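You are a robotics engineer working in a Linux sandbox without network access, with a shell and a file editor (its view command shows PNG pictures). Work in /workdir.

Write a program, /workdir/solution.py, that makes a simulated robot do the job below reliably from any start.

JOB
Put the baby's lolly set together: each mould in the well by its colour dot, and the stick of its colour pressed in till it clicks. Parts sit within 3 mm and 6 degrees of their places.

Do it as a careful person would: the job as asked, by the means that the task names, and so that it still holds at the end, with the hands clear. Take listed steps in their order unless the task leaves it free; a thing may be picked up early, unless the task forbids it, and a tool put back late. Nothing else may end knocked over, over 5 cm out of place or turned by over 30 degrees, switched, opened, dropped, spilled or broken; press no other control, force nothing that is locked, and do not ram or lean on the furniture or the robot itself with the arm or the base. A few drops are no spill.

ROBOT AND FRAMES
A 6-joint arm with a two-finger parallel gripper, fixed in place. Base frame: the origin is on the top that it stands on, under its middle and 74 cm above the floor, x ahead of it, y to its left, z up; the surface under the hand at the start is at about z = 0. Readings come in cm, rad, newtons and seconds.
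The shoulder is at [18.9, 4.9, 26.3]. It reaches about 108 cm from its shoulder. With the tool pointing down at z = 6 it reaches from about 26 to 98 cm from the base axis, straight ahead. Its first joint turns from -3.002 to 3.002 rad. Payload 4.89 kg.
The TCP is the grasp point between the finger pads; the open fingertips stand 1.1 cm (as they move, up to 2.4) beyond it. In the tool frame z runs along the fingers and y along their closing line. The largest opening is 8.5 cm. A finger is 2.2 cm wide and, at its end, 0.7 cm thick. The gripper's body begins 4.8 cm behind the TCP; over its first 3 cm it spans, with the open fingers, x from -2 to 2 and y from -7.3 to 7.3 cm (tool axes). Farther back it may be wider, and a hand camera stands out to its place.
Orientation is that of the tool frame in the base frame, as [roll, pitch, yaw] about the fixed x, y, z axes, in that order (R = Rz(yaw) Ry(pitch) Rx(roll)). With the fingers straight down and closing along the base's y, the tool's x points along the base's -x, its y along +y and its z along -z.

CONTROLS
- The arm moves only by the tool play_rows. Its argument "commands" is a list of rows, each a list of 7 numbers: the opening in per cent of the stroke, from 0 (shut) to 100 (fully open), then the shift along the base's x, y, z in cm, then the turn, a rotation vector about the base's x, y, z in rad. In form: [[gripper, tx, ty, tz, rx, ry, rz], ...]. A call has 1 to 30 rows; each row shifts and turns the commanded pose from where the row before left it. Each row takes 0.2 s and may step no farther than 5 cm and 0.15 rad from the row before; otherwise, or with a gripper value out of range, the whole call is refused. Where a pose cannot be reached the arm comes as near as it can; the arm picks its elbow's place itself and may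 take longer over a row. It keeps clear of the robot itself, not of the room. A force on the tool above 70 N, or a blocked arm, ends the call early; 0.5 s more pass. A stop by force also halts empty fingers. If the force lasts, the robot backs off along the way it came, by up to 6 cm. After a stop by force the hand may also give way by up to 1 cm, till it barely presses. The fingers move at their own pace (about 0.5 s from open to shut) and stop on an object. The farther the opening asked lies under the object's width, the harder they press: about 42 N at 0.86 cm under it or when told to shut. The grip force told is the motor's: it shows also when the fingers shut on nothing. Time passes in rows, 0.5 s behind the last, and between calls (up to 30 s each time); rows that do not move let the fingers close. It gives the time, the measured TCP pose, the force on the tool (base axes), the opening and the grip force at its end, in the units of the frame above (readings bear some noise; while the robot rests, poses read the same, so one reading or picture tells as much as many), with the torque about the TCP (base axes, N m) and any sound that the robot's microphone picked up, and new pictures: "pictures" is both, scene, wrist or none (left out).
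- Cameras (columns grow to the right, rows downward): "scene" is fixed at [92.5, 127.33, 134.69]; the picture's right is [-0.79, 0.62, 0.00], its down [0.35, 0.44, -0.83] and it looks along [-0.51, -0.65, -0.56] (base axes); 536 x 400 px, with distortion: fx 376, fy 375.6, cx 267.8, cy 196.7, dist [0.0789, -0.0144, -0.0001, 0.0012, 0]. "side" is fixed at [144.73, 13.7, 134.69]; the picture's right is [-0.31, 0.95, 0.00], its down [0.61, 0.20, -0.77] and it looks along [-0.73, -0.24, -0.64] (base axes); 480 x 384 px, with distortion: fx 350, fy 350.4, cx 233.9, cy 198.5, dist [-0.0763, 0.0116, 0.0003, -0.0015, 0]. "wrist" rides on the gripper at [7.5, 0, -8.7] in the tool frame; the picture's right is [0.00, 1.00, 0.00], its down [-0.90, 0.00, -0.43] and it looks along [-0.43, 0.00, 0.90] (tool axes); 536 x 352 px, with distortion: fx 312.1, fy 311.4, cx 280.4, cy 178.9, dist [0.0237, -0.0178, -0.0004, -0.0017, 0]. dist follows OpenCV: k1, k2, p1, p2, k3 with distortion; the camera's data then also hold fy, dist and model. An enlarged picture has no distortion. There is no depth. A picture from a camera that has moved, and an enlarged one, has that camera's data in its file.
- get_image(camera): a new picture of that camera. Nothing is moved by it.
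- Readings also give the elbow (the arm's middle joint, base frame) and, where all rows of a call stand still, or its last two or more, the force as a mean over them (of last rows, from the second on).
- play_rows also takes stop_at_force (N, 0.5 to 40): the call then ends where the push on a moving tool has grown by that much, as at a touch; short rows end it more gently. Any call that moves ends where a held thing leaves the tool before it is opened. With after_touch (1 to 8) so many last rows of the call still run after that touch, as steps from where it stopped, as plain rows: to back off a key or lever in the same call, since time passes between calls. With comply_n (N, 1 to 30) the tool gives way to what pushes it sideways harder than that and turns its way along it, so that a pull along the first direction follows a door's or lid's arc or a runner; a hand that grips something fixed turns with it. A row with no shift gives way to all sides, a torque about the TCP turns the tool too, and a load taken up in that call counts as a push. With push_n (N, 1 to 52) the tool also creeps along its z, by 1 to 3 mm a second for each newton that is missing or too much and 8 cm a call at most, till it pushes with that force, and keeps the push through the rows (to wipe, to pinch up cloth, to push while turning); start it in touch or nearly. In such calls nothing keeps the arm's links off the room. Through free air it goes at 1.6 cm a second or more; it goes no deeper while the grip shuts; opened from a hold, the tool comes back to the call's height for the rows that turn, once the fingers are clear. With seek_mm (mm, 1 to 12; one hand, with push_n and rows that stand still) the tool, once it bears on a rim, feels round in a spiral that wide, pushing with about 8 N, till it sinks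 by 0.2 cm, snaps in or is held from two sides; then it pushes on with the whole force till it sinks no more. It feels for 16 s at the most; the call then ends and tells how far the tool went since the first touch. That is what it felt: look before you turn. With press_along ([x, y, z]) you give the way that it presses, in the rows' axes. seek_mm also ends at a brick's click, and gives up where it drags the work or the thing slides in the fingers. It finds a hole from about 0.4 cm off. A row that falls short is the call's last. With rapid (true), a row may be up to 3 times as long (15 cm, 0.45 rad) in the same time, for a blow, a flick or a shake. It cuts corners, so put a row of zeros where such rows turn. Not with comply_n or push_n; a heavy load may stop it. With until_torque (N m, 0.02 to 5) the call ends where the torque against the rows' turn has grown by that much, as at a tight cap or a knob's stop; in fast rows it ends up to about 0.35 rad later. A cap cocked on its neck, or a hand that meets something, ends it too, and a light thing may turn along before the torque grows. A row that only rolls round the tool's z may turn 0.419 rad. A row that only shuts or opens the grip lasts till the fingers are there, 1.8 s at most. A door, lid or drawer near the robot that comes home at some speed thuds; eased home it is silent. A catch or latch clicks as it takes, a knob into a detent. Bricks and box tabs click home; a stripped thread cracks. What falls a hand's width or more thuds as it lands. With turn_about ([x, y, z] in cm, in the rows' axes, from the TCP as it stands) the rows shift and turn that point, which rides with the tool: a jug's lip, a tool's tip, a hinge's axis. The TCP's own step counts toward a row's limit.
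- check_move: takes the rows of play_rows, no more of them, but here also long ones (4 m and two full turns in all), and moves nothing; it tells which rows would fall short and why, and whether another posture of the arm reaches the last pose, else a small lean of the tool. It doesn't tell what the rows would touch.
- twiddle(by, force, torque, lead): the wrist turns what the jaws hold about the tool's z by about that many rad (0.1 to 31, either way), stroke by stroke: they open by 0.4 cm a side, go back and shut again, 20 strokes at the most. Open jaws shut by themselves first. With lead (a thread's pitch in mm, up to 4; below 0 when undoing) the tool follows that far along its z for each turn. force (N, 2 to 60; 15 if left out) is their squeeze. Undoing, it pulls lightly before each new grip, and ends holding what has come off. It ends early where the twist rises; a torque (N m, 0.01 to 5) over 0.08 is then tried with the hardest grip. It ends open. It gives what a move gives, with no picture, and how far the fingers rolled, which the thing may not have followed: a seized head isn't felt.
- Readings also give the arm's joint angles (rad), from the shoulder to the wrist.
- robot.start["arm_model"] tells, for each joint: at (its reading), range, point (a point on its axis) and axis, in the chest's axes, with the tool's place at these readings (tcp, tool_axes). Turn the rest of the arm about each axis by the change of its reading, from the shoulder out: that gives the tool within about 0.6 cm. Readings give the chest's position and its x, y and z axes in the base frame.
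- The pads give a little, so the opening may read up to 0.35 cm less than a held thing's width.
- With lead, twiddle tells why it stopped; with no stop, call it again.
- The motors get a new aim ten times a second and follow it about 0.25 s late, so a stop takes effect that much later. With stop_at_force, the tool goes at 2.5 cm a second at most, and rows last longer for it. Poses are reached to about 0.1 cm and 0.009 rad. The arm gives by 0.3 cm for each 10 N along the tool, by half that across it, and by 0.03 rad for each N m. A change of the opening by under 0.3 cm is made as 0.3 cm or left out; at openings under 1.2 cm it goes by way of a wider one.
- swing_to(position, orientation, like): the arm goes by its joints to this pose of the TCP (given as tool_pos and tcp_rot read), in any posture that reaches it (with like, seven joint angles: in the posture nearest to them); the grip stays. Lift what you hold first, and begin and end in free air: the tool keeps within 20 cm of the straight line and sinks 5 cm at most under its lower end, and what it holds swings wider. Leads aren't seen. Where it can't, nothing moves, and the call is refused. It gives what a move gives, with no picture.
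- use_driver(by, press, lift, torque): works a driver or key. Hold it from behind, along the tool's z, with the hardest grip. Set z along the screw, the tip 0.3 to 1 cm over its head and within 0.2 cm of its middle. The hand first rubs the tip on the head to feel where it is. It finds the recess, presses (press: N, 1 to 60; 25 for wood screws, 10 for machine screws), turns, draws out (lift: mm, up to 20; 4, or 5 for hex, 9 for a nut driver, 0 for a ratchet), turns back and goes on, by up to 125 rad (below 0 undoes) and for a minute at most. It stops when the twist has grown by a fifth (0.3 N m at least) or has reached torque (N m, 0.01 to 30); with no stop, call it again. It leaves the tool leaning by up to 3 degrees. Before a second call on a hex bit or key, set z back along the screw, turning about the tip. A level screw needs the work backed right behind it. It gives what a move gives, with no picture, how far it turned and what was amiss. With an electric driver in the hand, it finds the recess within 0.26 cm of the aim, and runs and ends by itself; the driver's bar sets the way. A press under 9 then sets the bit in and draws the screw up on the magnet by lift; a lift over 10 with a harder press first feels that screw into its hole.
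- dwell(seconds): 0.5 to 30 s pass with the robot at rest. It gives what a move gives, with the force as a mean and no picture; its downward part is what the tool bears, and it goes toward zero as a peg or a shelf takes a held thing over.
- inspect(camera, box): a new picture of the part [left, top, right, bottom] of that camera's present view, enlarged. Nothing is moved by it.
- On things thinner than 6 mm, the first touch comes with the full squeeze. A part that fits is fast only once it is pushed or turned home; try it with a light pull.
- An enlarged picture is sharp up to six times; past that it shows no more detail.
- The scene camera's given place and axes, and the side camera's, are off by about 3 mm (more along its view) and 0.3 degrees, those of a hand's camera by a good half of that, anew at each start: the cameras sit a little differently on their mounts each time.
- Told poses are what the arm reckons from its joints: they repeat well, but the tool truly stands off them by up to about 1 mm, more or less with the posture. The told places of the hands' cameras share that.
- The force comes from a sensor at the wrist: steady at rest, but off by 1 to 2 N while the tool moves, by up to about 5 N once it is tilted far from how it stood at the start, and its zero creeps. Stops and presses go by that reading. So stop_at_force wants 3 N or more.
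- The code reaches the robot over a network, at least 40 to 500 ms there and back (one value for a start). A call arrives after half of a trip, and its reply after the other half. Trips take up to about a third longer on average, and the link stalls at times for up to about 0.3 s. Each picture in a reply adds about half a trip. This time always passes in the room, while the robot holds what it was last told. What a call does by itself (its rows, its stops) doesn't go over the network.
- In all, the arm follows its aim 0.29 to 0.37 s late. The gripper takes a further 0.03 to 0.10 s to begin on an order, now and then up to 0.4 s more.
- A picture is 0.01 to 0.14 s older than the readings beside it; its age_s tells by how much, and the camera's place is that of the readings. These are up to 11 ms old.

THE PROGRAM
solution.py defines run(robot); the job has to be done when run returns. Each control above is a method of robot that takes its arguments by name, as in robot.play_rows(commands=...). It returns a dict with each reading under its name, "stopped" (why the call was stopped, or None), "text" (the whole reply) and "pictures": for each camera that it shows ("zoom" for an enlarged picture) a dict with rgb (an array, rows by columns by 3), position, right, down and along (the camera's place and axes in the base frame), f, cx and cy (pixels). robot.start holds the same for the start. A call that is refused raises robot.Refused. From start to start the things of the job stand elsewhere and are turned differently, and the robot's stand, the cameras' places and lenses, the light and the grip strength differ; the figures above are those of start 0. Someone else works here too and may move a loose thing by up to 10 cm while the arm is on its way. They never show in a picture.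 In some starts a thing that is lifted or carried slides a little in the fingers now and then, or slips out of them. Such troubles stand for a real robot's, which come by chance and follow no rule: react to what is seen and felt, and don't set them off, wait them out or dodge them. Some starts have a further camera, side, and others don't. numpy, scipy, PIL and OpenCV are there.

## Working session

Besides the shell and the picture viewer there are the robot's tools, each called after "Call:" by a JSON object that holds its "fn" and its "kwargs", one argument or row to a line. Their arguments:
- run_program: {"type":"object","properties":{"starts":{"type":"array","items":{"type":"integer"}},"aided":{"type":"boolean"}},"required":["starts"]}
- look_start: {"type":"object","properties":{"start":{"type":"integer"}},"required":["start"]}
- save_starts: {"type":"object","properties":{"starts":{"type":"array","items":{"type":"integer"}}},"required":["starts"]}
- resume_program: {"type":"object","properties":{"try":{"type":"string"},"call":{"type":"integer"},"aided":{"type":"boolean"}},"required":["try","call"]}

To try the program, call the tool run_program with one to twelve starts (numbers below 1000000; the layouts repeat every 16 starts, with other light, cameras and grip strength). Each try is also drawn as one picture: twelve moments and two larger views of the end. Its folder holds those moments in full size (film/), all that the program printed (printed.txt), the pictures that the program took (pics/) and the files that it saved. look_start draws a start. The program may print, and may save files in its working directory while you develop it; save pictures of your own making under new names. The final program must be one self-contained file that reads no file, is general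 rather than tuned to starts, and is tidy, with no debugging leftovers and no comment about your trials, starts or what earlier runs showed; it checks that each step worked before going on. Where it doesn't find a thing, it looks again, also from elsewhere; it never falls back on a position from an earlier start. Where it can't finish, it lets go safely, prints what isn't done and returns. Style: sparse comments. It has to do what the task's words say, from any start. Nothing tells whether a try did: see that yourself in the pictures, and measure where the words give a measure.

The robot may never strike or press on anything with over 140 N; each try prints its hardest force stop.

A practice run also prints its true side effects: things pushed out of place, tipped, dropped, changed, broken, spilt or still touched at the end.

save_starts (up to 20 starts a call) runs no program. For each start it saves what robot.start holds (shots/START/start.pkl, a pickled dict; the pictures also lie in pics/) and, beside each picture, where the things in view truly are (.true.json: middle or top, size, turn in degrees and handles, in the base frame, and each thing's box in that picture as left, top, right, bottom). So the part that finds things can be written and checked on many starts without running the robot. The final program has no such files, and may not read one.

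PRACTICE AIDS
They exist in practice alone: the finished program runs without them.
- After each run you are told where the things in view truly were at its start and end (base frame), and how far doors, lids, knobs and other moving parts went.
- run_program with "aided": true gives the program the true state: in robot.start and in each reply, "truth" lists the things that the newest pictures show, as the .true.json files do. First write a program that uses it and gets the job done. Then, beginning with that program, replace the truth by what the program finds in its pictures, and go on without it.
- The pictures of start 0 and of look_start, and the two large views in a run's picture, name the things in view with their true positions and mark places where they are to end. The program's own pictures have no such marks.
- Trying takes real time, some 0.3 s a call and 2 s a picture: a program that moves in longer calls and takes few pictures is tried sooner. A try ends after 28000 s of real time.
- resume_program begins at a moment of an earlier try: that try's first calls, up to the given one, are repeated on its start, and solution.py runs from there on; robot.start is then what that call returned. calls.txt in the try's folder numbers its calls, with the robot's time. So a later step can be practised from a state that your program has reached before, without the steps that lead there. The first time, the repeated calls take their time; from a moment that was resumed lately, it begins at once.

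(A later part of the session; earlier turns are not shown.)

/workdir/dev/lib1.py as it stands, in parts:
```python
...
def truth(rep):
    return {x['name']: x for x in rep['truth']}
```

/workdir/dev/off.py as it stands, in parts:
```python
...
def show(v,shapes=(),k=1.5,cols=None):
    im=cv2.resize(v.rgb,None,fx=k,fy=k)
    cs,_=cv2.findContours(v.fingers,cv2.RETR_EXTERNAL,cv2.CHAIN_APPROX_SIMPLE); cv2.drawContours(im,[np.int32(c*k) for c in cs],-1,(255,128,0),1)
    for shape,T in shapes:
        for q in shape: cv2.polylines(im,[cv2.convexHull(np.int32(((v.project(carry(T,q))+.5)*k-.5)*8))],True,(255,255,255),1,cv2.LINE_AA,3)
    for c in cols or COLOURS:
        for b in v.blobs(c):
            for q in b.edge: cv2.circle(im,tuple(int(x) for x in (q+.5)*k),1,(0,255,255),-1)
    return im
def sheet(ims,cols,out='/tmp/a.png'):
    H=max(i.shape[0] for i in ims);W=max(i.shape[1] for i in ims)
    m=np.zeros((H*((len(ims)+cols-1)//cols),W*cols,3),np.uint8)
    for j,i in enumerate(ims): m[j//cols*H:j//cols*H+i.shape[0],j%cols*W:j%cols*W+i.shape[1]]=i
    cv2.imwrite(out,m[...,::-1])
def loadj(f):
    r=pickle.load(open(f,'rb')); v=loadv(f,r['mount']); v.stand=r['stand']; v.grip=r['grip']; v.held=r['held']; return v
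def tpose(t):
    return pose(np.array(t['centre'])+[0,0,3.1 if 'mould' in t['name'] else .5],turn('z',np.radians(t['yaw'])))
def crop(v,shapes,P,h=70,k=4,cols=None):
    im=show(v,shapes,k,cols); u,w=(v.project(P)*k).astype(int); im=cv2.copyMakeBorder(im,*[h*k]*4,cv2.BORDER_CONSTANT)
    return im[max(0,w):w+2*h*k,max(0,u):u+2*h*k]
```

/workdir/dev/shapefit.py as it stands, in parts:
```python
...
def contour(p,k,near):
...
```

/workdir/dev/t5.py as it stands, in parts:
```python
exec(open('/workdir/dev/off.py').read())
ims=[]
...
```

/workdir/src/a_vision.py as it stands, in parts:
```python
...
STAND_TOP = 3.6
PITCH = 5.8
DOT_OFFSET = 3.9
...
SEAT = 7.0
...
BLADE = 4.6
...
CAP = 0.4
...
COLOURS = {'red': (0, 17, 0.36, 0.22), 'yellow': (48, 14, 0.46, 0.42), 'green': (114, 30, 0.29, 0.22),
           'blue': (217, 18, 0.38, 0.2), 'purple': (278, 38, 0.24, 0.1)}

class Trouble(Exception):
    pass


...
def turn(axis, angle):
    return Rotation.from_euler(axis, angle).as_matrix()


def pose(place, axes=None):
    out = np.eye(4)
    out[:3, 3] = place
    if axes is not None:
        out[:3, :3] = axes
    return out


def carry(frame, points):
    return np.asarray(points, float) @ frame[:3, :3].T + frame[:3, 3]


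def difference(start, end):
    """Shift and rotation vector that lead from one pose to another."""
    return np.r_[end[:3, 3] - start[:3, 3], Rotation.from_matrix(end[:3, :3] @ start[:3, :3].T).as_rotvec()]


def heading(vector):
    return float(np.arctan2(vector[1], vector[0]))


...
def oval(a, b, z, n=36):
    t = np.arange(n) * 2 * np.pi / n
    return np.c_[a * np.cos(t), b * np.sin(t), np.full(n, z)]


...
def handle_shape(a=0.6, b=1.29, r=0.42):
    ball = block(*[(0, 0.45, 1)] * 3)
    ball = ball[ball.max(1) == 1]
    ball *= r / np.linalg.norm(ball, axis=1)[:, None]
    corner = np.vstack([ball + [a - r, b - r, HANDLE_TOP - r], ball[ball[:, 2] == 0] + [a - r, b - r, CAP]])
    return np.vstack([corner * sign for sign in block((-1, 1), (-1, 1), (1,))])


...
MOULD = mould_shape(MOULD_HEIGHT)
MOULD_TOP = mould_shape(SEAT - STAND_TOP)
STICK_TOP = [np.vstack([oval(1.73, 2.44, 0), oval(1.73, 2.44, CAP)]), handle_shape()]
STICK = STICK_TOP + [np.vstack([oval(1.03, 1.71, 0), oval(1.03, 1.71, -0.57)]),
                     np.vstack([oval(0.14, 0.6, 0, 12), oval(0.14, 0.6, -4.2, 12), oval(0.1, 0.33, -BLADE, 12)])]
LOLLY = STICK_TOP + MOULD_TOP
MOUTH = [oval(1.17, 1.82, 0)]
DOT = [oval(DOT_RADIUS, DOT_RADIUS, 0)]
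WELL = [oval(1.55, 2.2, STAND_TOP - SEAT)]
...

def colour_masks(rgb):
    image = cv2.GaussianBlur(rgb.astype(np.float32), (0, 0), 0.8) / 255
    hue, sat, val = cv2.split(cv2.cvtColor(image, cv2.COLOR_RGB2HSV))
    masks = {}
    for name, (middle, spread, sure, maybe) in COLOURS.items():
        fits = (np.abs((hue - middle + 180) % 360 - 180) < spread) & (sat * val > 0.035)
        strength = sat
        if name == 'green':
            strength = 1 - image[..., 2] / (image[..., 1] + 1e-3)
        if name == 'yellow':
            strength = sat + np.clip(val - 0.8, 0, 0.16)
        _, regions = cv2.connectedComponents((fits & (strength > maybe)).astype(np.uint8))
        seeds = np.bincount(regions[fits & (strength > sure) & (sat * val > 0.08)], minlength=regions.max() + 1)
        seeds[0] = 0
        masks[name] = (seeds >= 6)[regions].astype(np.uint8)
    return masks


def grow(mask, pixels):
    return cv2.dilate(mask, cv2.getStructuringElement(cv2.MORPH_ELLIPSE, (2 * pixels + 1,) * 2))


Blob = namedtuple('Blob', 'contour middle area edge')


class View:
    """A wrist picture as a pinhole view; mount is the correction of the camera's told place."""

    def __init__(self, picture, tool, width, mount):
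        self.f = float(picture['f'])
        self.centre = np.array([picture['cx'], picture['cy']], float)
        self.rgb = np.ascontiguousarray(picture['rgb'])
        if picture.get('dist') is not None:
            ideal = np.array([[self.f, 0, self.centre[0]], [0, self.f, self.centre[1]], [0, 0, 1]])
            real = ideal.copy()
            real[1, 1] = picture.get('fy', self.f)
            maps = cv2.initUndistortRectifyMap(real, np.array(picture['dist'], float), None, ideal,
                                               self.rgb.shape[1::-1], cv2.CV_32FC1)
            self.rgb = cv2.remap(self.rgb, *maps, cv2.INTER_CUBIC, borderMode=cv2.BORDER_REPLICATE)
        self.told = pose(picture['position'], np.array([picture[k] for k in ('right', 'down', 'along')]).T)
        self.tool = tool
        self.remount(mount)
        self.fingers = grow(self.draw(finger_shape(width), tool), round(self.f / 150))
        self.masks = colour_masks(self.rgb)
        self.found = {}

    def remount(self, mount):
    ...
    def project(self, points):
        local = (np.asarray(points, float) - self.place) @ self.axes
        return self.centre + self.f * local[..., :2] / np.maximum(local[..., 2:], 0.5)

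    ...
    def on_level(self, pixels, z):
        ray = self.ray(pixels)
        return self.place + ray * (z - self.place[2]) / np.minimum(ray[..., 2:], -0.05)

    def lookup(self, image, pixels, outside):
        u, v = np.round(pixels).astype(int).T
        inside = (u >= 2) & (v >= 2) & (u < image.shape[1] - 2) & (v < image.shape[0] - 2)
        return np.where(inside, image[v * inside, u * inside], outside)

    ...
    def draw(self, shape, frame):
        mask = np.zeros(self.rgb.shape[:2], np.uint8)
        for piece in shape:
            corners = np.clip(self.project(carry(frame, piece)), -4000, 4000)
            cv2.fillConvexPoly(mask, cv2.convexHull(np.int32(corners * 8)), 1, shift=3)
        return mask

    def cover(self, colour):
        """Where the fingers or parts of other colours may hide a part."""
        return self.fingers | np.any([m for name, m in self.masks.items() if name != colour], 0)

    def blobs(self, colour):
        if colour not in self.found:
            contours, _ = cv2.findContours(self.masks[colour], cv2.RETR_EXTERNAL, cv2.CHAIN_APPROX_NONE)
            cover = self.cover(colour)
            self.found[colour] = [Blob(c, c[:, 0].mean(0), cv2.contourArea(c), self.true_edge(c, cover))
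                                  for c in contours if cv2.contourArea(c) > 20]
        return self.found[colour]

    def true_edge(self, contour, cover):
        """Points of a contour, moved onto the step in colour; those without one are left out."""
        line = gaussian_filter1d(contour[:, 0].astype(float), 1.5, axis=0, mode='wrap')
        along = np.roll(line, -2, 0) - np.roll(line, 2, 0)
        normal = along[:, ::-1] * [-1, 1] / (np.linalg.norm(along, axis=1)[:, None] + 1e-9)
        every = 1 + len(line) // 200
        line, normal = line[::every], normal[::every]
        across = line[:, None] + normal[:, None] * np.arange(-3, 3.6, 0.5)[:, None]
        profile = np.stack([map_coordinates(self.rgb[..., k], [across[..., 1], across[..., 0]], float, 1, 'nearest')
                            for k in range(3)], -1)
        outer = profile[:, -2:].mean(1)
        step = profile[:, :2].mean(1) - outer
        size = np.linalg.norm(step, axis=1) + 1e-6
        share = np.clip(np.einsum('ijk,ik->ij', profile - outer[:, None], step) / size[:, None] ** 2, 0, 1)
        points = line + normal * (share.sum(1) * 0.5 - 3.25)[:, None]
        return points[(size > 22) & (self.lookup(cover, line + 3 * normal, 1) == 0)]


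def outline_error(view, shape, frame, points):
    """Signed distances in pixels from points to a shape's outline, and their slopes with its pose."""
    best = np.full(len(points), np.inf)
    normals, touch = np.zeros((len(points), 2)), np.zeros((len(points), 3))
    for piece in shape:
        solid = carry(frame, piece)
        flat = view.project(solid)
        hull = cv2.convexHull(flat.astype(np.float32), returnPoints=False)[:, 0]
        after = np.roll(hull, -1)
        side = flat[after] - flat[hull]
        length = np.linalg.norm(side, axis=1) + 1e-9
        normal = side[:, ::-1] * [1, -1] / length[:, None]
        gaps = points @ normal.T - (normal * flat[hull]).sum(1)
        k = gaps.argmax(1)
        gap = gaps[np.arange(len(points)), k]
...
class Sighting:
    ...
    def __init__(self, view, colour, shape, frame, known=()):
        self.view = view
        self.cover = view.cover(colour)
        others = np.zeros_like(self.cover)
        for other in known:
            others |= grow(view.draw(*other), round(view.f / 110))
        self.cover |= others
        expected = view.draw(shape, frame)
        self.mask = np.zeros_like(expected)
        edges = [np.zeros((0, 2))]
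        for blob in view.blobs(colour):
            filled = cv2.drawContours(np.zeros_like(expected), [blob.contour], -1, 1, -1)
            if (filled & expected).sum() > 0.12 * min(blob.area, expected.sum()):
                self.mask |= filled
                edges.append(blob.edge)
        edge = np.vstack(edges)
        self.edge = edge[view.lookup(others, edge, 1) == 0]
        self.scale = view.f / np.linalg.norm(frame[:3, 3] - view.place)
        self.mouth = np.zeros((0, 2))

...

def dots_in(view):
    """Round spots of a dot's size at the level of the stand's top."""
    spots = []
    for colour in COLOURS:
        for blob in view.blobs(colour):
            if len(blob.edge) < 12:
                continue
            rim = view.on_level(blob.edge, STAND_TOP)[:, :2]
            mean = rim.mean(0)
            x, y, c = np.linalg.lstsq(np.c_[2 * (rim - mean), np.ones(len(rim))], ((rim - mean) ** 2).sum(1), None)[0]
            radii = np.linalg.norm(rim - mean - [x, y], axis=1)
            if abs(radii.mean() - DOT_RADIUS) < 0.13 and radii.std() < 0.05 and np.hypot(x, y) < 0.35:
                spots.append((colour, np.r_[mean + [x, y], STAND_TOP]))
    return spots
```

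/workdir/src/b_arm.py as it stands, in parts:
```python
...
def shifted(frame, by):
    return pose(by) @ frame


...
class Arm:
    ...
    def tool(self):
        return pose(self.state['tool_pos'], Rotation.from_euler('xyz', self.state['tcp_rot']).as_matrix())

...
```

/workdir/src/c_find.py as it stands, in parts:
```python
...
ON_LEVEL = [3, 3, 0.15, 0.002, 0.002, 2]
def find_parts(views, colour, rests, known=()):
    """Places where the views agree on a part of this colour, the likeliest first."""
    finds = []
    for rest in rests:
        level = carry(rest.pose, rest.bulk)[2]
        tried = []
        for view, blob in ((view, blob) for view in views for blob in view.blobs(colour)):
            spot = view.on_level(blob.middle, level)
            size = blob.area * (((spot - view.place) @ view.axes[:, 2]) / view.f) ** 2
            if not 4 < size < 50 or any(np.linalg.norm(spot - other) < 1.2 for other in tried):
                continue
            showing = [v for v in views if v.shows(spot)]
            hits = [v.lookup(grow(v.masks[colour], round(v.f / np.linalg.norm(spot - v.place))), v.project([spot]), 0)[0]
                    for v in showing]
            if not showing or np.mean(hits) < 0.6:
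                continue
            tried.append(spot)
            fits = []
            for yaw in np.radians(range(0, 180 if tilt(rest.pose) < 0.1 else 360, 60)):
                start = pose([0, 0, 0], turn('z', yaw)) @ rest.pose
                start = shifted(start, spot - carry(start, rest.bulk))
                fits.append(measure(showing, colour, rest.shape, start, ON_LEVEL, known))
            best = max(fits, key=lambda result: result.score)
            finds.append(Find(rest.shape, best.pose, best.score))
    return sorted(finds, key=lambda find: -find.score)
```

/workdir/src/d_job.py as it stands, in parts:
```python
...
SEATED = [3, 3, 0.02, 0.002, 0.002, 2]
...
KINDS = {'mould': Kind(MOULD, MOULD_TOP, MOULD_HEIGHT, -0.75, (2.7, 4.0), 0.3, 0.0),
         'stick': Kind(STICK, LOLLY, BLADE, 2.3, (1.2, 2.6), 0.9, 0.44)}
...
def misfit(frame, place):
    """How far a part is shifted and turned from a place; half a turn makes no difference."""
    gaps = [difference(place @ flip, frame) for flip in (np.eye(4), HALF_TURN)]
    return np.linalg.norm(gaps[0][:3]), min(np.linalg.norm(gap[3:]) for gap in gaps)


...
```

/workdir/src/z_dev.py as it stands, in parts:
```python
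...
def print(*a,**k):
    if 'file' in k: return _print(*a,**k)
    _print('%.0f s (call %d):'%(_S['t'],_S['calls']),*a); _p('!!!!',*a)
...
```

```bash
cd /workdir; mkdir -p old; cp -r src old/src_012; python3 - <<'EOF'
p='src/a_vision.py'; s=open(p).read()
a=s.index("def colour_masks(rgb):"); b=s.index("def grow(mask")
s=s[:a]+'''def colour_maps(rgb):
    """For each colour: 2 where it surely is, 1 where it may be and joins on to that, else 0."""
    image = cv2.GaussianBlur(rgb.astype(np.float32), (0, 0), 0.8) / 255
    hue, sat, val = cv2.split(cv2.cvtColor(image, cv2.COLOR_RGB2HSV))
    maps = {}
    for name, (middle, spread, sure, maybe) in COLOURS.items():
        fits = (np.abs((hue - middle + 180) % 360 - 180) < spread) & (sat * val > 0.035)
        strength = sat
        if name == 'green':
            strength = 1 - image[..., 2] / (image[..., 1] + 1e-3)
        if name == 'yellow':
            strength = sat + np.clip(val - 0.8, 0, 0.16)
        core = fits & (strength > sure) & (sat * val > 0.08)
        _, regions = cv2.connectedComponents((fits & (strength > maybe)).astype(np.uint8))
        seeds = np.bincount(regions[core], minlength=regions.max() + 1)
        seeds[0] = 0
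        maps[name] = (seeds >= 6)[regions] * (1 + core.astype(np.uint8))
    return maps


def sample(image, pixels, order=1):
    at = [pixels[..., 1], pixels[..., 0]]
    if image.ndim == 2:
        return map_coordinates(image, at, float, order, 'nearest')
    return np.stack([map_coordinates(image[..., k], at, float, order, 'nearest') for k in range(3)], -1)


'''+s[b:]
a=s.index("Blob = namedtuple"); b=s.index("class View:")
s=s[:a]+s[b:]
s=s.replace("        self.masks = colour_masks(self.rgb)\n        self.found = {}\n","        self.maps = colour_maps(self.rgb)\n")
a=s.index("    def cover(self, colour):"); b=s.index("def dots_in(view):")
s=s[:a]+'''    def blobs(self, colour):
        contours, _ = cv2.findContours(self.maps[colour], cv2.RETR_EXTERNAL, cv2.CHAIN_APPROX_NONE)
        return [contour[:, 0] for contour in contours if cv2.contourArea(contour) > 20]

    def step_at(self, pixels, normals):
        """Where exactly, along the normals, the colour steps near these pixels; and by how much."""
        profile = sample(self.rgb, pixels[:, None] + normals[:, None] * np.arange(-3, 3.1, 0.5)[:, None])
        outer = profile[:, -2:].mean(1)
        step = profile[:, :2].mean(1) - outer
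        size = np.linalg.norm(step, axis=1) + 1e-6
        share = np.clip(np.einsum('ijk,ik->ij', profile - outer[:, None], step) / size[:, None] ** 2, 0, 1)
        return share.sum(1) * 0.5 - 3.25, size

    def outline(self, shape, frame):
        """Points of a shape that lie on its outline in the picture, and the outward normals there."""
        hulls = []
        for piece in shape:
            flat = self.project(carry(frame, piece))
            ring = cv2.convexHull(flat.astype(np.float32), returnPoints=False)[:, 0]
            sides = flat[np.roll(ring, -1)] - flat[ring]
            lengths = np.linalg.norm(sides, axis=1) + 1e-9
            normals = sides[:, ::-1] * [1, -1] / lengths[:, None]
            hulls.append((piece[ring], lengths, normals, (normals * flat[ring]).sum(1)))
        spacing = max(2.0, max(lengths.sum() for _, lengths, _, _ in hulls) / 70)
        found = []
        for corners, lengths, normals, _ in hulls:
            run = np.r_[0, np.cumsum(lengths)]
            at = np.interp(np.arange(0, run[-1], spacing), run, np.arange(len(run)))
            k, share = at.astype(int), at[:, None] % 1
            found.append(np.c_[corners[k] * (1 - share) + np.roll(corners, -1, 0)[k] * share, normals[k]])
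        points, normals = np.hsplit(np.vstack(found), [3])
        outside = self.project(carry(frame, points)) + 2 * normals
        free = np.all([(outside @ n.T - offsets).max(1) > 1.5 for _, _, n, offsets in hulls], 0)
        return points[free], normals[free]


# Points of a part, the normals of its outline there, the pixels where they show and their weights
Marks = namedtuple('Marks', 'points normals pixels weights')
Fit = namedtuple('Fit', 'pose score')


class Sighting:
    """What a view shows of one colour, leaving out the fingers, other colours and the known things."""

    def __init__(self, view, colour, known=()):
        self.view, self.map = view, view.maps[colour]
        self.cover = view.fingers | np.any([m > 1 for name, m in view.maps.items() if name != colour], 0)
        for thing in known:
            self.cover |= grow(view.draw(*thing), round(view.f / 150))

    def scale(self, frame):
        return self.view.f / np.linalg.norm(frame[:3, 3] - self.view.place)

    def trace(self, points, normals, frame, reach):
        """Look along the normals for the step from the part's colour to something else."""
        view, pixels = self.view, self.view.project(carry(frame, points))
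        free = (view.lookup(self.cover, pixels + 3 * normals, 1) | view.lookup(self.cover, pixels - 2 * normals, 1)) == 0
        points, normals, pixels = points[free], normals[free], pixels[free]
        stride = max(0.5, reach / 16)
        count, gap = int(reach / stride) + 1, int(np.ceil(2 / stride))
        offsets = np.arange(-count - gap, count + gap + 1) * stride
        across = pixels[:, None] + normals[:, None] * offsets[:, None]
        colour, level, hidden = sample(view.rgb, across), sample(self.map, across), sample(self.cover, across, 0)
        inner, outer, offsets = slice(0, -2 * gap), slice(2 * gap, None), offsets[gap:-gap]
        slope = np.linalg.norm(gaussian_filter1d(colour, max(0.7, 1 / stride), axis=1, order=1), axis=2)[:, gap:-gap]
        merit = (np.sqrt(slope) * np.interp(level[:, inner], [0, 1, 2], [0.4, 0.8, 1]) * (1 - hidden[:, inner])
                 * np.interp(level[:, outer], [0, 1, 2], [1, 0.7, 0.15]) * (1 - 0.3 * (offsets / reach) ** 2))
        pixels = pixels + normals * offsets[merit.argmax(1), None]
        rest, size = view.step_at(pixels, normals)
        good = ((size > 18) & (sample(self.map, pixels + 3 * normals) < 1.9)
                & (view.lookup(self.cover, pixels + 3 * normals, 1) == 0))
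        return Marks(points, normals, pixels + normals * rest[:, None], good * min(1, 30 / (len(good) + 1)))

    def mouth(self, frame):
        """The near half of a mould's mouth, where its dark inside meets the rim."""
        view, eye = self.view, carry(np.linalg.inv(frame), self.view.place)
        rim = MOUTH[MOUTH @ eye > 0]
        outward = rim / np.linalg.norm(rim, axis=1)[:, None]
        pixels = view.project(carry(frame, rim[:, None] + outward[:, None] * np.arange(-0.6, 0.6, 0.02)[:, None]))
        solid = cv2.erode(np.uint8((self.map > 0) & (view.fingers == 0)), np.ones((5, 5), np.uint8))
        rise = gaussian_filter1d(sample(view.rgb, pixels).max(2), 2, axis=1, order=1) * sample(solid, pixels, 0)
        tangents = np.gradient(pixels[:, 30], axis=0) * 0 + np.diff(view.project(carry(
            frame, rim[:, None] + (rim[:, [1, 0, 2]] * [-0.64, 1.56, 0])[:, None] * [[-0.01], [0.01]])), axis=1)[:, 0]
        normals = tangents[:, ::-1] * [1, -1] / np.linalg.norm(tangents, axis=1)[:, None]
        clear = eye[2] > 0.3 * np.linalg.norm(eye) and self.scale(frame) > 12
        return Marks(rim, normals, pixels[np.arange(len(rim)), rise.argmax(1)], (rise.max(1) > 1.5) * float(clear))

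    def tip(self, frame, reach):
        """The end of a stick's blade, which tells most about its slant."""
        ends = self.view.project(carry(frame, [[0, 0, 0], [0, 0, -BLADE]]))
        way = (ends[1] - ends[0]) / np.linalg.norm(ends[1] - ends[0])
        point = STICK[-1][np.argmax(self.view.project(carry(frame, STICK[-1])) @ way)]
        marks = self.trace(point[None], way[None], frame, reach)
        clear = (self.view.project(carry(frame, STICK_TOP[0])) @ way).max() < ends[1] @ way - 6
        return marks._replace(weights=marks.weights * 8 * clear)

    def marks(self, shape, frame, reach):
        pixels = max(2.5, reach * self.scale(frame))
        found = [self.trace(*self.view.outline(shape, frame), frame, pixels)]
        if shape is STICK:
            found.append(self.tip(frame, 2 * pixels))
        if (shape is MOULD or shape is MOULD_TOP) and reach < 0.4:
            found.append(self.mouth(frame))
        return Marks(*map(np.concatenate, zip(*found)))

    def errors(self, marks, frame):
        """How far the marks lie beyond the outline, in pixels, and the slopes of that with the pose."""
        view, solid = self.view, carry(frame, marks.points)
        local = (solid - view.place) @ view.axes
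        depth = np.maximum(local[:, 2:], 0.5)
        slope = np.c_[marks.normals, -(marks.normals * local[:, :2] / depth).sum(1)] @ view.axes.T * view.f / depth
        return ((marks.pixels - view.project(solid)) * marks.normals).sum(1), np.c_[slope, np.cross(solid - frame[:3, 3], slope)]

    def agreement(self, shape, frame):
        """The share of the outline that shows as an edge, less if the colour does not fill it."""
        scale = self.scale(frame)
        marks = self.trace(*self.view.outline(shape, frame), frame, max(3, 0.3 * scale))
        inside = self.map[(self.view.draw(shape, frame) > 0) & (self.cover == 0)]
        if len(marks.points) < 10 or len(inside) < 20:
            return None
        near = np.abs(self.errors(marks, frame)[0]) < max(1.3, 0.1 * scale)
        return float(np.mean(near & (marks.weights > 0)) * min(1, 2 * np.mean(inside > 0)))


def fit(sightings, shape, start, slack, axes, reaches):
    """The pose whose outlines match best; slack is its give from start, in shift and turn about the axes."""
    basis = np.kron(np.eye(2), axes)
    stiffness = np.diag(1 / np.asarray(slack, float) ** 2)
    frame = start
    for reach in reaches:
        traced = [(s, s.marks(shape, frame, reach), s.scale(frame)) for s in sightings]
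        for narrow in (0.6, 0.4, 0.25):
            normal, pull = stiffness.copy(), -stiffness @ basis.T @ difference(start, frame)
            for s, marks, scale in traced:
                error, slope = s.errors(marks, frame)
                slope = slope @ basis
                weight = marks.weights / max(0.5, 0.04 * scale) ** 2 / (1 + (error / max(1.5, 2 * narrow * reach * scale)) ** 2) ** 2
                normal += slope.T @ (slope * weight[:, None])
                pull += slope.T @ (weight * error)
            step = np.linalg.solve(normal + np.diag([1, 1, 1, 20, 20, 20]), pull)
            step = basis @ step / max(1, np.linalg.norm(step[:3]) / reach, np.linalg.norm(step[3:]) / 0.2)
            frame = pose(frame[:3, 3] + step[:3], Rotation.from_rotvec(step[3:]).as_matrix() @ frame[:3, :3])
    scores = [score for score in (s.agreement(shape, frame) for s in sightings) if score is not None]
    return Fit(frame, float(np.mean(scores)) if scores else 0.0)


def measure(views, colour, shape, start, slack, known=(), axes=np.eye(3)):
    """Fit a part close to where it is thought to be and, if that is not convincing, farther afield."""
    sightings = [Sighting(view, colour, known) for view in views]
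    near = fit(sightings, shape, start, slack, axes, (0.5, 0.35, 0.25, 0.15, 0.15))
    if near.score > 0.9:
        return near
    far = fit(sightings, shape, start, slack, axes, (1.6, 1.2, 0.9, 0.6, 0.35, 0.25, 0.15, 0.15))
    return far if far.score > near.score + 0.03 else near


'''+s[b:]
a=s.index("        for blob in view.blobs(colour):\n            if len(blob.edge) < 12:"); b=s.index("            mean = rim.mean(0)")
s=s[:a]+'''        cover = Sighting(view, colour).cover
        for blob in view.blobs(colour):
            line = gaussian_filter1d(blob.astype(float), 1.5, axis=0, mode='wrap')
            along = np.roll(line, -2, 0) - np.roll(line, 2, 0)
            normals = along[:, ::-1] * [-1, 1] / (np.linalg.norm(along, axis=1)[:, None] + 1e-9)
            line += 0.25 * normals
            rest, size = view.step_at(line, normals)
            edge = (line + normals * rest[:, None])[(size > 22) & (view.lookup(cover, line + 3 * normals, 1) == 0)]
            if len(edge) < 12:
                continue
            rim = view.on_level(edge, STAND_TOP)[:, :2]
'''+s[b:]
s=s.replace("MOUTH = [oval(1.17, 1.82, 0)]","MOUTH = oval(1.17, 1.82, 0)")
s=s.replace('''        tangents = np.gradient(pixels[:, 30], axis=0) * 0 + np.diff(view.project(carry(
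            frame, rim[:, None] + (rim[:, [1, 0, 2]] * [-0.64, 1.56, 0])[:, None] * [[-0.01], [0.01]])), axis=1)[:, 0]
''','''        ring = view.project(carry(frame, MOUTH))
        tangents = (np.roll(ring, 1, 0) - np.roll(ring, -1, 0))[MOUTH @ eye > 0]
''')
open(p,'w').write(s)
p='src/c_find.py'; s=open(p).read()
s=s.replace("view.on_level(blob.middle, level)","view.on_level(blob.mean(0), level)").replace("blob.area *","cv2.contourArea(blob) *").replace("grow(v.masks[colour], round(v.f / np.linalg.norm(spot - v.place))), v.project([spot]), 0)[0]","grow(v.maps[colour], round(v.f / np.linalg.norm(spot - v.place))), v.project([spot]), 0)[0] > 0")
open(p,'w').write(s)
p='dev/off.py'; s=open(p).read()
a=s.index("    for c in cols or COLOURS:"); b=s.index("    return im\ndef sheet")
s=s[:a]+'''    for c in cols or []:
        for shape,T in shapes[:1]:
            m=Sighting(v,c,getattr(v,'known',())).marks(shape,T,.2)
            for q,w in zip(m.pixels,m.weights): cv2.circle(im,tuple(int(x) for x in (q+.5)*k),2,(0,255,255) if w>0 else (255,0,255),-1)
'''+s[b:]
open(p,'w').write(s)
EOF
cat > dev/ev.py <<'EOF'
exec(open('/workdir/dev/off.py').read())
import re,os
def cases(runs):
    for D in runs:
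        look=None; seen=set()
        for l in open(D+'/trace.txt'):
            m=re.search(r'LOOK v(\d+)',l)
            if m: look=int(m.group(1))
            m=re.search(r'fit (\w+)<(\w+) (\w+) (\w+) score ([\d.]+)',l)
            if m and (look,m.group(3),m.group(4)) not in seen:
                seen.add((look,m.group(3),m.group(4))); yield D,look,m.group(1),m.group(2),m.group(3),m.group(4),float(m.group(5))
ORDER={'red':2,'yellow':1,'green':0,'blue':-1,'purple':-2}
def known_for(v,c,name,seated):
    k=[(DOT,v.stand@pose([ORDER[c]*PITCH,0,0]))]; place=v.stand@pose([ORDER[c]*PITCH,-DOT_OFFSET,SEAT-STAND_TOP])
    if seated or name=='stick': k.append((WELL,place))
    if name=='stick' and not seated: k.append((MOULD_TOP,place))
    return k
RUNS=sorted(glob.glob('/workdir/runs/01[12]_start*'))
EOF
cat > dev/e1.py <<'EOF'
exec(open('/workdir/dev/ev.py').read())
rng=np.random.default_rng(0); R={}; bad=[]; t0=time.time()
for D,n,what,who,c,name,old in cases(RUNS):
    if what!='remeasure': continue
    v=loadj(f'{D}/v{n:03d}.pkl'); t=v.truth.get(f'{c} lolly {name}')
    if not t or t['tilt']>6: continue
    T=tpose(t); seated=abs(T[2,3]-7)<.2
    shape=KINDS[name].seated if seated else (MOULD if name=='mould' else STICK_TOP)
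    k=known_for(v,c,name,seated)
    for P in (.3,1.2):
        a=rng.uniform(0,7); S=shifted(T@pose([0,0,0],turn('z',rng.uniform(-.2,.2)*P)),[P*np.cos(a),P*np.sin(a),0])
        r=measure([v],c,shape,S,SEATED if seated else ON_LEVEL,k); e=misfit(r.pose,T)
        R.setdefault((name,seated,P),[]).append((r.score,e[0],np.degrees(e[1])))
        if r.score<.8 or e[0]>.4 or e[1]>.1: bad.append('%s:%d:%s %s P%.1f score %.2f old %.2f err %.2f %.1f'%(D[14:],n,c,name,P,r.score,old,e[0],np.degrees(e[1])))
for k,x in sorted(R.items()):
    x=np.array(x); print(k,len(x),'score min/5/50',np.percentile(x[:,0],[0,5,50]),'err 50/95/max',np.percentile(x[:,1],[50,95,100]),'ang',np.percentile(x[:,2],[50,95,100]))
print(len(bad),time.time()-t0); print('\n'.join(bad[:40]))
EOF
python3 dev/e1.py
```

```text
Traceback (most recent call last):
  File "/workdir/dev/e1.py", line 12, in <module>
    r=measure([v],c,shape,S,SEATED if seated else ON_LEVEL,k); e=misfit(r.pose,T)
  File "/workdir/src/a_vision.py", line 359, in measure
    near = fit(sightings, shape, start, slack, axes, (0.5, 0.35, 0.25, 0.15, 0.15))
  File "/workdir/src/a_vision.py", line 340, in fit
    traced = [(s, s.marks(shape, frame, reach), s.scale(frame)) for s in sightings]
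                  ~~~~~~~^^^^^^^^^^^^^^^^^^^^^
  File "/workdir/src/a_vision.py", line 308, in marks
    found = [self.trace(*self.view.outline(shape, frame), frame, pixels)]
                         ~~~~~~~~~~~~~~~~~^^^^^^^^^^^^^^
  File "/workdir/src/a_vision.py", line 239, in outline
    found.append(np.c_[corners[k] * (1 - share) + np.roll(corners, -1, 0)[k] * share, normals[k]])
                       ~~~~~~~^^^
IndexError: index 25 is out of bounds for axis 0 with size 25
```

```bash
cd /workdir; sed -i 's/np.interp(np.arange(0, run\[-1\], spacing), run/np.interp(np.arange(0, run[-1] - 0.01, spacing), run/' src/a_vision.py; python3 dev/e1.py
```

```text
('mould', np.False_, 0.3) 90 score min/5/50 [0.67 0.84 0.97] err 50/95/max [0.15 0.25 0.53] ang [0.48 1.66 3.63]
('mould', np.False_, 1.2) 90 score min/5/50 [0.67 0.84 0.96] err 50/95/max [0.15 0.25 0.62] ang [0.46 1.5  2.32]
('mould', np.True_, 0.3) 30 score min/5/50 [0.81 0.87 0.97] err 50/95/max [0.09 0.17 0.18] ang [1.21 2.6  2.95]
('mould', np.True_, 1.2) 30 score min/5/50 [0.36 0.45 0.97] err 50/95/max [0.09 0.71 0.79] ang [ 1.2  63.81 73.32]
('stick', np.False_, 0.3) 124 score min/5/50 [0.89 0.93 1.  ] err 50/95/max [0.14 0.31 0.37] ang [0.4  1.16 1.65]
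('stick', np.False_, 1.2) 124 score min/5/50 [0.89 0.91 1.  ] err 50/95/max [0.13 0.28 0.37] ang [0.43 1.64 5.09]
('stick', np.True_, 0.3) 24 score min/5/50 [0.73 0.82 1.  ] err 50/95/max [0.13 0.26 0.27] ang [0.31 0.96 1.09]
('stick', np.True_, 1.2) 24 score min/5/50 [0.73 0.82 1.  ] err 50/95/max [0.13 0.26 0.27] ang [0.32 1.08 1.49]
11 14.165096282958984
012_start2:25:yellow mould P0.3 score 0.67 old 0.91 err 0.53 2.7
012_start2:25:yellow mould P1.2 score 0.67 old 0.91 err 0.54 2.0
012_start3:25:yellow mould P0.3 score 0.84 old 0.97 err 0.48 3.6
012_start3:25:yellow mould P1.2 score 0.77 old 0.97 err 0.62 0.3
012_start3:65:green stick P0.3 score 0.73 old 0.68 err 0.01 0.2
012_start3:65:green stick P1.2 score 0.73 old 0.68 err 0.01 0.2
012_start4:18:red mould P1.2 score 0.36 old 0.98 err 0.69 73.3
012_start4:26:yellow mould P0.3 score 0.99 old 0.97 err 0.44 1.6
012_start4:26:yellow mould P1.2 score 0.97 old 0.97 err 0.45 1.9
012_start4:71:purple mould P1.2 score 0.46 old 0.96 err 0.79 62.5
012_start9:107:purple mould P1.2 score 0.44 old 0.92 err 0.73 64.9
```

```bash
cd /workdir; cat > dev/e2.py <<'EOF'
exec(open('/workdir/dev/ev.py').read())
ims=[]
for a in sys.argv[1:]:
    r,n,c,name=a.split(':'); v=loadj(f'/workdir/runs/{r}/v{int(n):03d}.pkl'); T=tpose(v.truth[f'{c} lolly {name}']); seated=abs(T[2,3]-7)<.2
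    shape=KINDS[name].seated if seated else (MOULD if name=='mould' else STICK_TOP); v.known=known_for(v,c,name,seated)
    q=measure([v],c,shape,T,SEATED if seated else ON_LEVEL,v.known); print(a,q.score,difference(T,q.pose))
    ims.append(crop(v,[(shape,q.pose)],carry(T,[0,0,-1.5]),h=60,k=4,cols=[c]))
sheet(ims,3)
EOF
python3 dev/e2.py 012_start2:25:yellow:mould 012_start3:25:yellow:mould 012_start4:26:yellow:mould 012_start3:65:green:stick 012_start9:57:green:stick 012_start2:26:yellow:mould
```

```text
012_start2:25:yellow:mould 0.6857142857142857 [ 0.05  0.   -0.54  0.   -0.   -0.05]
012_start3:25:yellow:mould 0.7571428571428571 [-0.08 -0.23 -0.56  0.    0.   -0.  ]
012_start4:26:yellow:mould 0.9714285714285714 [ 0.11 -0.03 -0.43  0.    0.   -0.03]
012_start3:65:green:stick 0.734375 [-0.01 -0.    0.    0.    0.    0.  ]
012_start9:57:green:stick 0.9540229885057471 [ 0.01  0.13 -0.07  0.    0.    0.01]
012_start2:26:yellow:mould 0.9857142857142858 [ 0.    0.13 -0.07 -0.    0.   -0.01]
```

View /tmp/a.png

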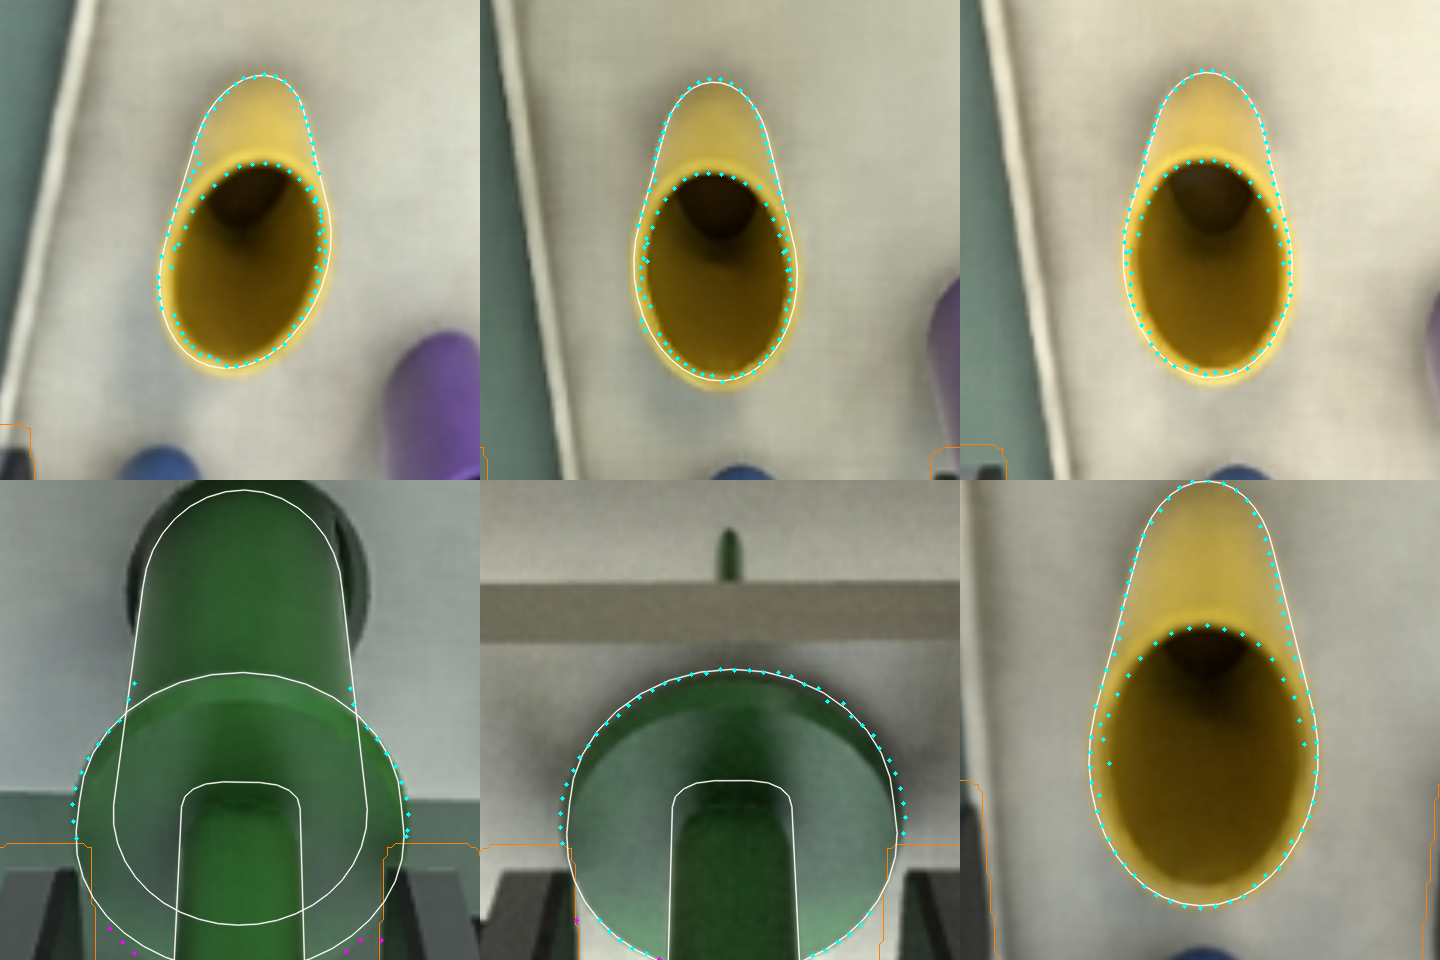

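```bash
cd /workdir; python3 - <<'EOF'
p='src/a_vision.py'; s=open(p).read()
s=s.replace("        self.maps = colour_maps(self.rgb)\n","        self.maps = colour_maps(self.rgb)\n        self.tone = np.float32(self.rgb @ TONE.T)\n")
s=s.replace("profile = sample(self.rgb, pixels[:, None]","profile = sample(self.tone, pixels[:, None]")
s=s.replace("colour, level, hidden = sample(view.rgb, across)","colour, level, hidden = sample(view.tone, across)")
s=s.replace("\n\nclass Trouble","# Edges are sought in these channels, which make less of light and shade than of colour.\nTONE = np.array([[0.2, 0.2, 0.2], [0.71, -0.71, 0], [0.41, 0.41, -0.82]])\n\n\nclass Trouble",1)
s=s.replace("(size > 18)","(size > 10)").replace("(size > 22)","(size > 14)")
open(p,'w').write(s)
EOF
for w in 0.1 0.2 0.3; do sed -i -E "s/^TONE = np.array\(\[\[[0-9., ]+\]/TONE = np.array([[$w, $w, $w]/" src/a_vision.py; echo == $w; python3 dev/e1.py | cut -c1-140 | head -18; done
```

```text
== 0.1
('mould', np.False_, 0.3) 90 score min/5/50 [0.83 0.91 0.97] err 50/95/max [0.15 0.23 0.27] ang [0.34 0.85 1.58]
('mould', np.False_, 1.2) 90 score min/5/50 [0.83 0.91 0.97] err 50/95/max [0.15 0.24 0.27] ang [0.33 0.92 4.7 ]
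('mould', np.True_, 0.3) 30 score min/5/50 [1. 1. 1.] err 50/95/max [0.09 0.17 0.17] ang [0.67 1.1  1.37]
('mould', np.True_, 1.2) 30 score min/5/50 [0.36 0.77 1.  ] err 50/95/max [0.09 0.45 0.8 ] ang [ 0.72 39.12 82.74]
('stick', np.False_, 0.3) 124 score min/5/50 [0.9  0.95 1.  ] err 50/95/max [0.22 0.37 0.55] ang [0.41 0.8  1.24]
('stick', np.False_, 1.2) 124 score min/5/50 [0.9  0.94 1.  ] err 50/95/max [0.22 0.37 0.54] ang [0.46 1.99 4.96]
('stick', np.True_, 0.3) 24 score min/5/50 [0.78 0.9  1.  ] err 50/95/max [0.14 0.25 0.26] ang [0.41 1.19 1.29]
('stick', np.True_, 1.2) 24 score min/5/50 [0.77 0.9  1.  ] err 50/95/max [0.14 0.25 0.26] ang [0.34 1.27 1.43]
10 13.08995795249939
012_start2:19:red stick P0.3 score 1.00 old 0.99 err 0.49 0.5
012_start2:19:red stick P1.2 score 1.00 old 0.99 err 0.49 0.6
012_start2:67:blue stick P0.3 score 1.00 old 0.00 err 0.55 1.2
012_start2:67:blue stick P1.2 score 1.00 old 0.00 err 0.54 1.2
012_start3:65:green stick P0.3 score 0.78 old 0.68 err 0.02 0.2
012_start3:65:green stick P1.2 score 0.77 old 0.68 err 0.02 0.4
012_start4:18:red mould P1.2 score 0.36 old 0.98 err 0.68 69.2
012_start4:71:purple mould P1.2 score 0.59 old 0.96 err 0.80 82.7
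012_start9:108:purple stick P0.3 score 1.00 old 0.98 err 0.45 0.0
== 0.2
('mould', np.False_, 0.3) 90 score min/5/50 [0.84 0.89 0.99] err 50/95/max [0.14 0.23 0.27] ang [0.33 0.99 1.44]
('mould', np.False_, 1.2) 90 score min/5/50 [0.84 0.88 0.99] err 50/95/max [0.14 0.23 0.27] ang [0.31 0.96 1.47]
('mould', np.True_, 0.3) 30 score min/5/50 [1. 1. 1.] err 50/95/max [0.08 0.16 0.17] ang [0.94 1.33 1.42]
('mould', np.True_, 1.2) 30 score min/5/50 [0.36 0.78 1.  ] err 50/95/max [0.08 0.45 0.8 ] ang [ 0.95 41.59 82.64]
('stick', np.False_, 0.3) 124 score min/5/50 [0.91 0.94 1.  ] err 50/95/max [0.19 0.35 0.51] ang [0.39 1.09 2.62]
('stick', np.False_, 1.2) 124 score min/5/50 [0.91 0.94 1.  ] err 50/95/max [0.19 0.34 0.5 ] ang [0.39 1.19 4.95]
('stick', np.True_, 0.3) 24 score min/5/50 [0.78 0.88 1.  ] err 50/95/max [0.13 0.26 0.26] ang [0.45 1.21 1.23]
('stick', np.True_, 1.2) 24 score min/5/50 [0.78 0.89 1.  ] err 50/95/max [0.13 0.26 0.26] ang [0.48 1.51 1.92]
9 13.664872646331787
012_start2:19:red stick P0.3 score 1.00 old 0.99 err 0.42 0.0
012_start2:19:red stick P1.2 score 1.00 old 0.99 err 0.43 0.0
012_start2:67:blue stick P0.3 score 1.00 old 0.00 err 0.51 1.1
012_start2:67:blue stick P1.2 score 1.00 old 0.00 err 0.50 1.0
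012_start3:65:green stick P0.3 score 0.78 old 0.68 err 0.02 0.1
012_start3:65:green stick P1.2 score 0.78 old 0.68 err 0.01 0.1
012_start4:18:red mould P1.2 score 0.36 old 0.98 err 0.68 69.5
012_start4:71:purple mould P1.2 score 0.60 old 0.96 err 0.80 82.6
012_start9:31:yellow mould P1.2 score 1.00 old 0.97 err 0.12 7.5
== 0.3
('mould', np.False_, 0.3) 90 score min/5/50 [0.86 0.89 0.99] err 50/95/max [0.13 0.23 0.27] ang [0.41 0.96 1.53]
('mould', np.False_, 1.2) 90 score min/5/50 [0.84 0.89 0.99] err 50/95/max [0.13 0.24 0.28] ang [0.36 1.37 2.62]
('mould', np.True_, 0.3) 30 score min/5/50 [0.97 0.98 1.  ] err 50/95/max [0.08 0.17 0.17] ang [1.06 1.43 1.54]
('mould', np.True_, 1.2) 30 score min/5/50 [0.09 0.39 1.  ] err 50/95/max [0.09 0.77 2.1 ] ang [ 1.05 58.09 69.94]
('stick', np.False_, 0.3) 124 score min/5/50 [0.9  0.93 1.  ] err 50/95/max [0.17 0.34 0.47] ang [0.4  1.18 2.65]
('stick', np.False_, 1.2) 124 score min/5/50 [0.92 0.93 1.  ] err 50/95/max [0.17 0.31 0.46] ang [0.4  1.36 4.87]
('stick', np.True_, 0.3) 24 score min/5/50 [0.82 0.87 1.  ] err 50/95/max [0.13 0.26 0.26] ang [0.34 1.12 1.23]
('stick', np.True_, 1.2) 24 score min/5/50 [0.8  0.86 1.  ] err 50/95/max [0.13 0.26 0.26] ang [0.4  1.16 1.45]
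6 14.44295048713684
011_start0:44:green mould P1.2 score 0.09 old 0.99 err 2.10 48.2
012_start2:67:blue stick P0.3 score 1.00 old 0.00 err 0.47 0.8
012_start2:67:blue stick P1.2 score 1.00 old 0.00 err 0.46 0.7
012_start4:18:red mould P1.2 score 0.36 old 0.98 err 0.69 69.9
012_start4:71:purple mould P1.2 score 0.47 old 0.96 err 0.82 66.2
012_start9:107:purple mould P1.2 score 0.44 old 0.92 err 0.55 26.9
```

```bash
cd /workdir; sed -i -E "s/^TONE = np.array\(\[\[[0-9., ]+\]/TONE = np.array([[0.22, 0.22, 0.22]/" src/a_vision.py; cat > dev/e3.py <<'EOF'
exec(open('/workdir/dev/ev.py').read())
R={}
for D,n,what,who,c,name,old in cases(RUNS):
    if what!='remeasure': continue
    v=loadj(f'{D}/v{n:03d}.pkl'); t=v.truth.get(f'{c} lolly {name}')
    if not t or t['tilt']>6: continue
    T=tpose(t); seated=abs(T[2,3]-7)<.2
    if seated: continue
    shape=(MOULD if name=='mould' else STICK_TOP); k=known_for(v,c,name,seated)
    r=measure([v],c,shape,T,[3,3,.001,.001,.001,2],k); s=Sighting(v,c,k); m=s.trace(*v.outline(shape,r.pose),r.pose,3); e=s.errors(m,r.pose)[0][m.weights>0]
    b=np.median(e)
    for key in ((name,c),(name,D[14:]),(name,int(s.scale(T)//5*5))): R.setdefault(key,[]).append(b)
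for k,x in sorted(R.items(),key=str): print(k,len(x),np.round(np.mean(x),2),np.round(np.std(x),2))
EOF
python3 dev/e3.py
```

```text
('mould', '011_start0') 15 0.18 0.13
('mould', '012_start1') 15 0.07 0.09
('mould', '012_start2') 15 -0.05 0.1
('mould', '012_start3') 15 0.28 0.14
('mould', '012_start4') 15 0.21 0.13
('mould', '012_start9') 15 0.15 0.13
('mould', 'blue') 18 0.14 0.13
('mould', 'green') 18 0.12 0.19
('mould', 'purple') 18 0.13 0.15
('mould', 'red') 18 0.23 0.15
('mould', 'yellow') 18 0.09 0.14
('mould', 15) 33 0.08 0.13
('mould', 20) 27 0.21 0.14
('mould', 25) 30 0.15 0.18
('stick', '011_start0') 15 -0.33 0.09
('stick', '012_start1') 21 -0.38 0.12
('stick', '012_start2') 28 -0.56 0.1
('stick', '012_start3') 15 -0.33 0.08
('stick', '012_start4') 15 -0.4 0.17
('stick', '012_start9') 30 -0.36 0.13
('stick', 'blue') 28 -0.47 0.09
('stick', 'green') 42 -0.37 0.13
('stick', 'purple') 18 -0.42 0.11
('stick', 'red') 18 -0.44 0.23
('stick', 'yellow') 18 -0.35 0.13
('stick', 10) 44 -0.33 0.14
('stick', 15) 43 -0.42 0.11
('stick', 20) 37 -0.48 0.14
```

```bash
cd /workdir; cat > dev/e3.py <<'EOF'
exec(open('/workdir/dev/ev.py').read())
R={}
for D,n,what,who,c,name,old in cases(RUNS):
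    if name!='stick': continue
    v=loadj(f'{D}/v{n:03d}.pkl'); t=v.truth.get(f'{c} lolly {name}')
    if not t or t['tilt']>1: continue
    T=tpose(t); seated=abs(T[2,3]-7)<.2
    if seated: continue
    held=what!='remeasure'
    shape=STICK if held else STICK_TOP; k=known_for(v,c,name,seated)
    r=measure([v],c,shape,T,[.05,.05,.02,.005,.005,.05] if held else [3,3,.001,.001,.001,2],k); s=Sighting(v,c,k); m=s.trace(*v.outline(shape,r.pose),r.pose,3); e=s.errors(m,r.pose)[0]
    for p,nn,x,w in zip(m.points,m.normals,e,m.weights):
        if w>0: R.setdefault((held,'handle' if p[2]>.45 else 'cap' if p[2]>-.01 and np.hypot(*p[:2])>1.5 else 'blade', 'side' if abs(nn[0])>.8 else 'top' if nn[1]<-.8 else 'bottom' if nn[1]>.8 else 'diag'),[]).append((x,x/s.scale(T)))
    if held:
        m=s.tip(r.pose,4); 
        if len(m.weights) and m.weights[0]>0: R.setdefault((held,'tip',''),[]).append((s.errors(m,r.pose)[0][0],0))
    R.setdefault((held,'err',''),[]).append(difference(T,r.pose)[:3]@turn('z',heading(v.tool[:,0])))
for k,x in sorted(R.items(),key=str): print(k,len(x),np.round(np.median(x,0),3)*[1,10,1][:len(x[0])],np.round(np.std(x,0),2))
EOF
python3 dev/e3.py
```

```text
(False, 'cap', 'bottom') 685 [-0.61 -0.35] [0.48 0.02]
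(False, 'cap', 'diag') 1414 [-0.46 -0.27] [0.33 0.02]
(False, 'cap', 'side') 3164 [0.37 0.21] [0.61 0.04]
(False, 'cap', 'top') 1753 [-0.57 -0.33] [0.29 0.02]
(False, 'err', '') 124 [ 0.02 -0.11 -0.  ] [0.07 0.05 0.  ]
(False, 'handle', 'bottom') 825 [-0.94 -0.55] [0.7  0.03]
(False, 'handle', 'diag') 160 [-1.06 -0.66] [0.33 0.02]
(False, 'handle', 'side') 2722 [-0.44 -0.23] [0.48 0.02]
(True, 'blade', 'diag') 11 [-0.42 -0.18] [0.3  0.01]
(True, 'blade', 'side') 532 [0.4  0.17] [0.45 0.02]
(True, 'blade', 'top') 31 [0.14 0.06] [0.37 0.02]
(True, 'cap', 'bottom') 3 [-0.82 -0.34] [0.68 0.03]
(True, 'cap', 'diag') 103 [-0.1  -0.05] [0.25 0.01]
(True, 'cap', 'side') 437 [0.92 0.4 ] [0.88 0.04]
(True, 'cap', 'top') 352 [-0.16 -0.07] [0.31 0.01]
(True, 'err', '') 25 [ 0.01 -0.22 -0.01] [0.07 0.04 0.01]
(True, 'handle', 'bottom') 185 [-1.46 -0.63] [1.05 0.05]
(True, 'handle', 'diag') 1 [-1.76 -0.74] [0. 0.]
(True, 'handle', 'side') 2 [-1.68 -0.72] [0.16 0.01]
(True, 'tip', '') 24 [-0.13  0.  ] [0.13 0.  ]
```

```bash
cd /workdir; cat > dev/e4.py <<'EOF'
exec(open('/workdir/dev/ev.py').read())
data=[]
for D,n,what,who,c,name,old in cases(RUNS):
    if name!='stick' or what!='remeasure': continue
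    v=loadj(f'{D}/v{n:03d}.pkl'); t=v.truth.get(f'{c} lolly {name}')
    if not t or t['tilt']>1: continue
    T=tpose(t)
    if abs(T[2,3]-7)<.2: continue
    data.append((v,c,T,Sighting(v,c,known_for(v,c,name,False))))
data=data[::3]
def shape_of(x):
    global HANDLE_TOP,CAP
    HANDLE_TOP=x[6]; CAP=x[2]
    return [np.vstack([oval(x[0],x[1],0),oval(x[0],x[1],x[2])]),handle_shape(x[3],x[4],x[5])]
def cost(x):
    sh=shape_of(x); E=[]; Z=[]
    for v,c,T,s in data:
        r=fit([s],sh,T,[3,3,.001,.001,.001,2],np.eye(3),(.15,.15)); m=s.trace(*v.outline(sh,r.pose),r.pose,3); e=s.errors(m,r.pose)[0][m.weights>0]; E.append(np.mean(np.minimum(e**2,1)))
    return np.mean(E)
x=np.array([1.76,2.40,.4,.58,1.27,.48,3.57]); best=cost(x); print(cost(np.array([1.73,2.44,.4,.6,1.29,.42,3.6])),best)
for st in (.04,.02,.01):
    for rep in range(2):
        for k in range(7):
            for d in (st,-st):
                y=x.copy(); y[k]+=d
                if y[5]>y[3]: continue
                q=cost(y)
                if q<best: best,x=q,y; break
    print(st,x,best)
EOF
python3 dev/e4.py
```

```text
0.4055339813445245 0.2421725616929507
0.04 [1.76 2.32 0.4  0.58 1.31 0.44 3.57] 0.17654750150047327
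0.02 [1.76 2.34 0.38 0.58 1.29 0.46 3.57] 0.1673309212104524
0.01 [1.76 2.36 0.37 0.58 1.3  0.46 3.57] 0.1626604116693734
```

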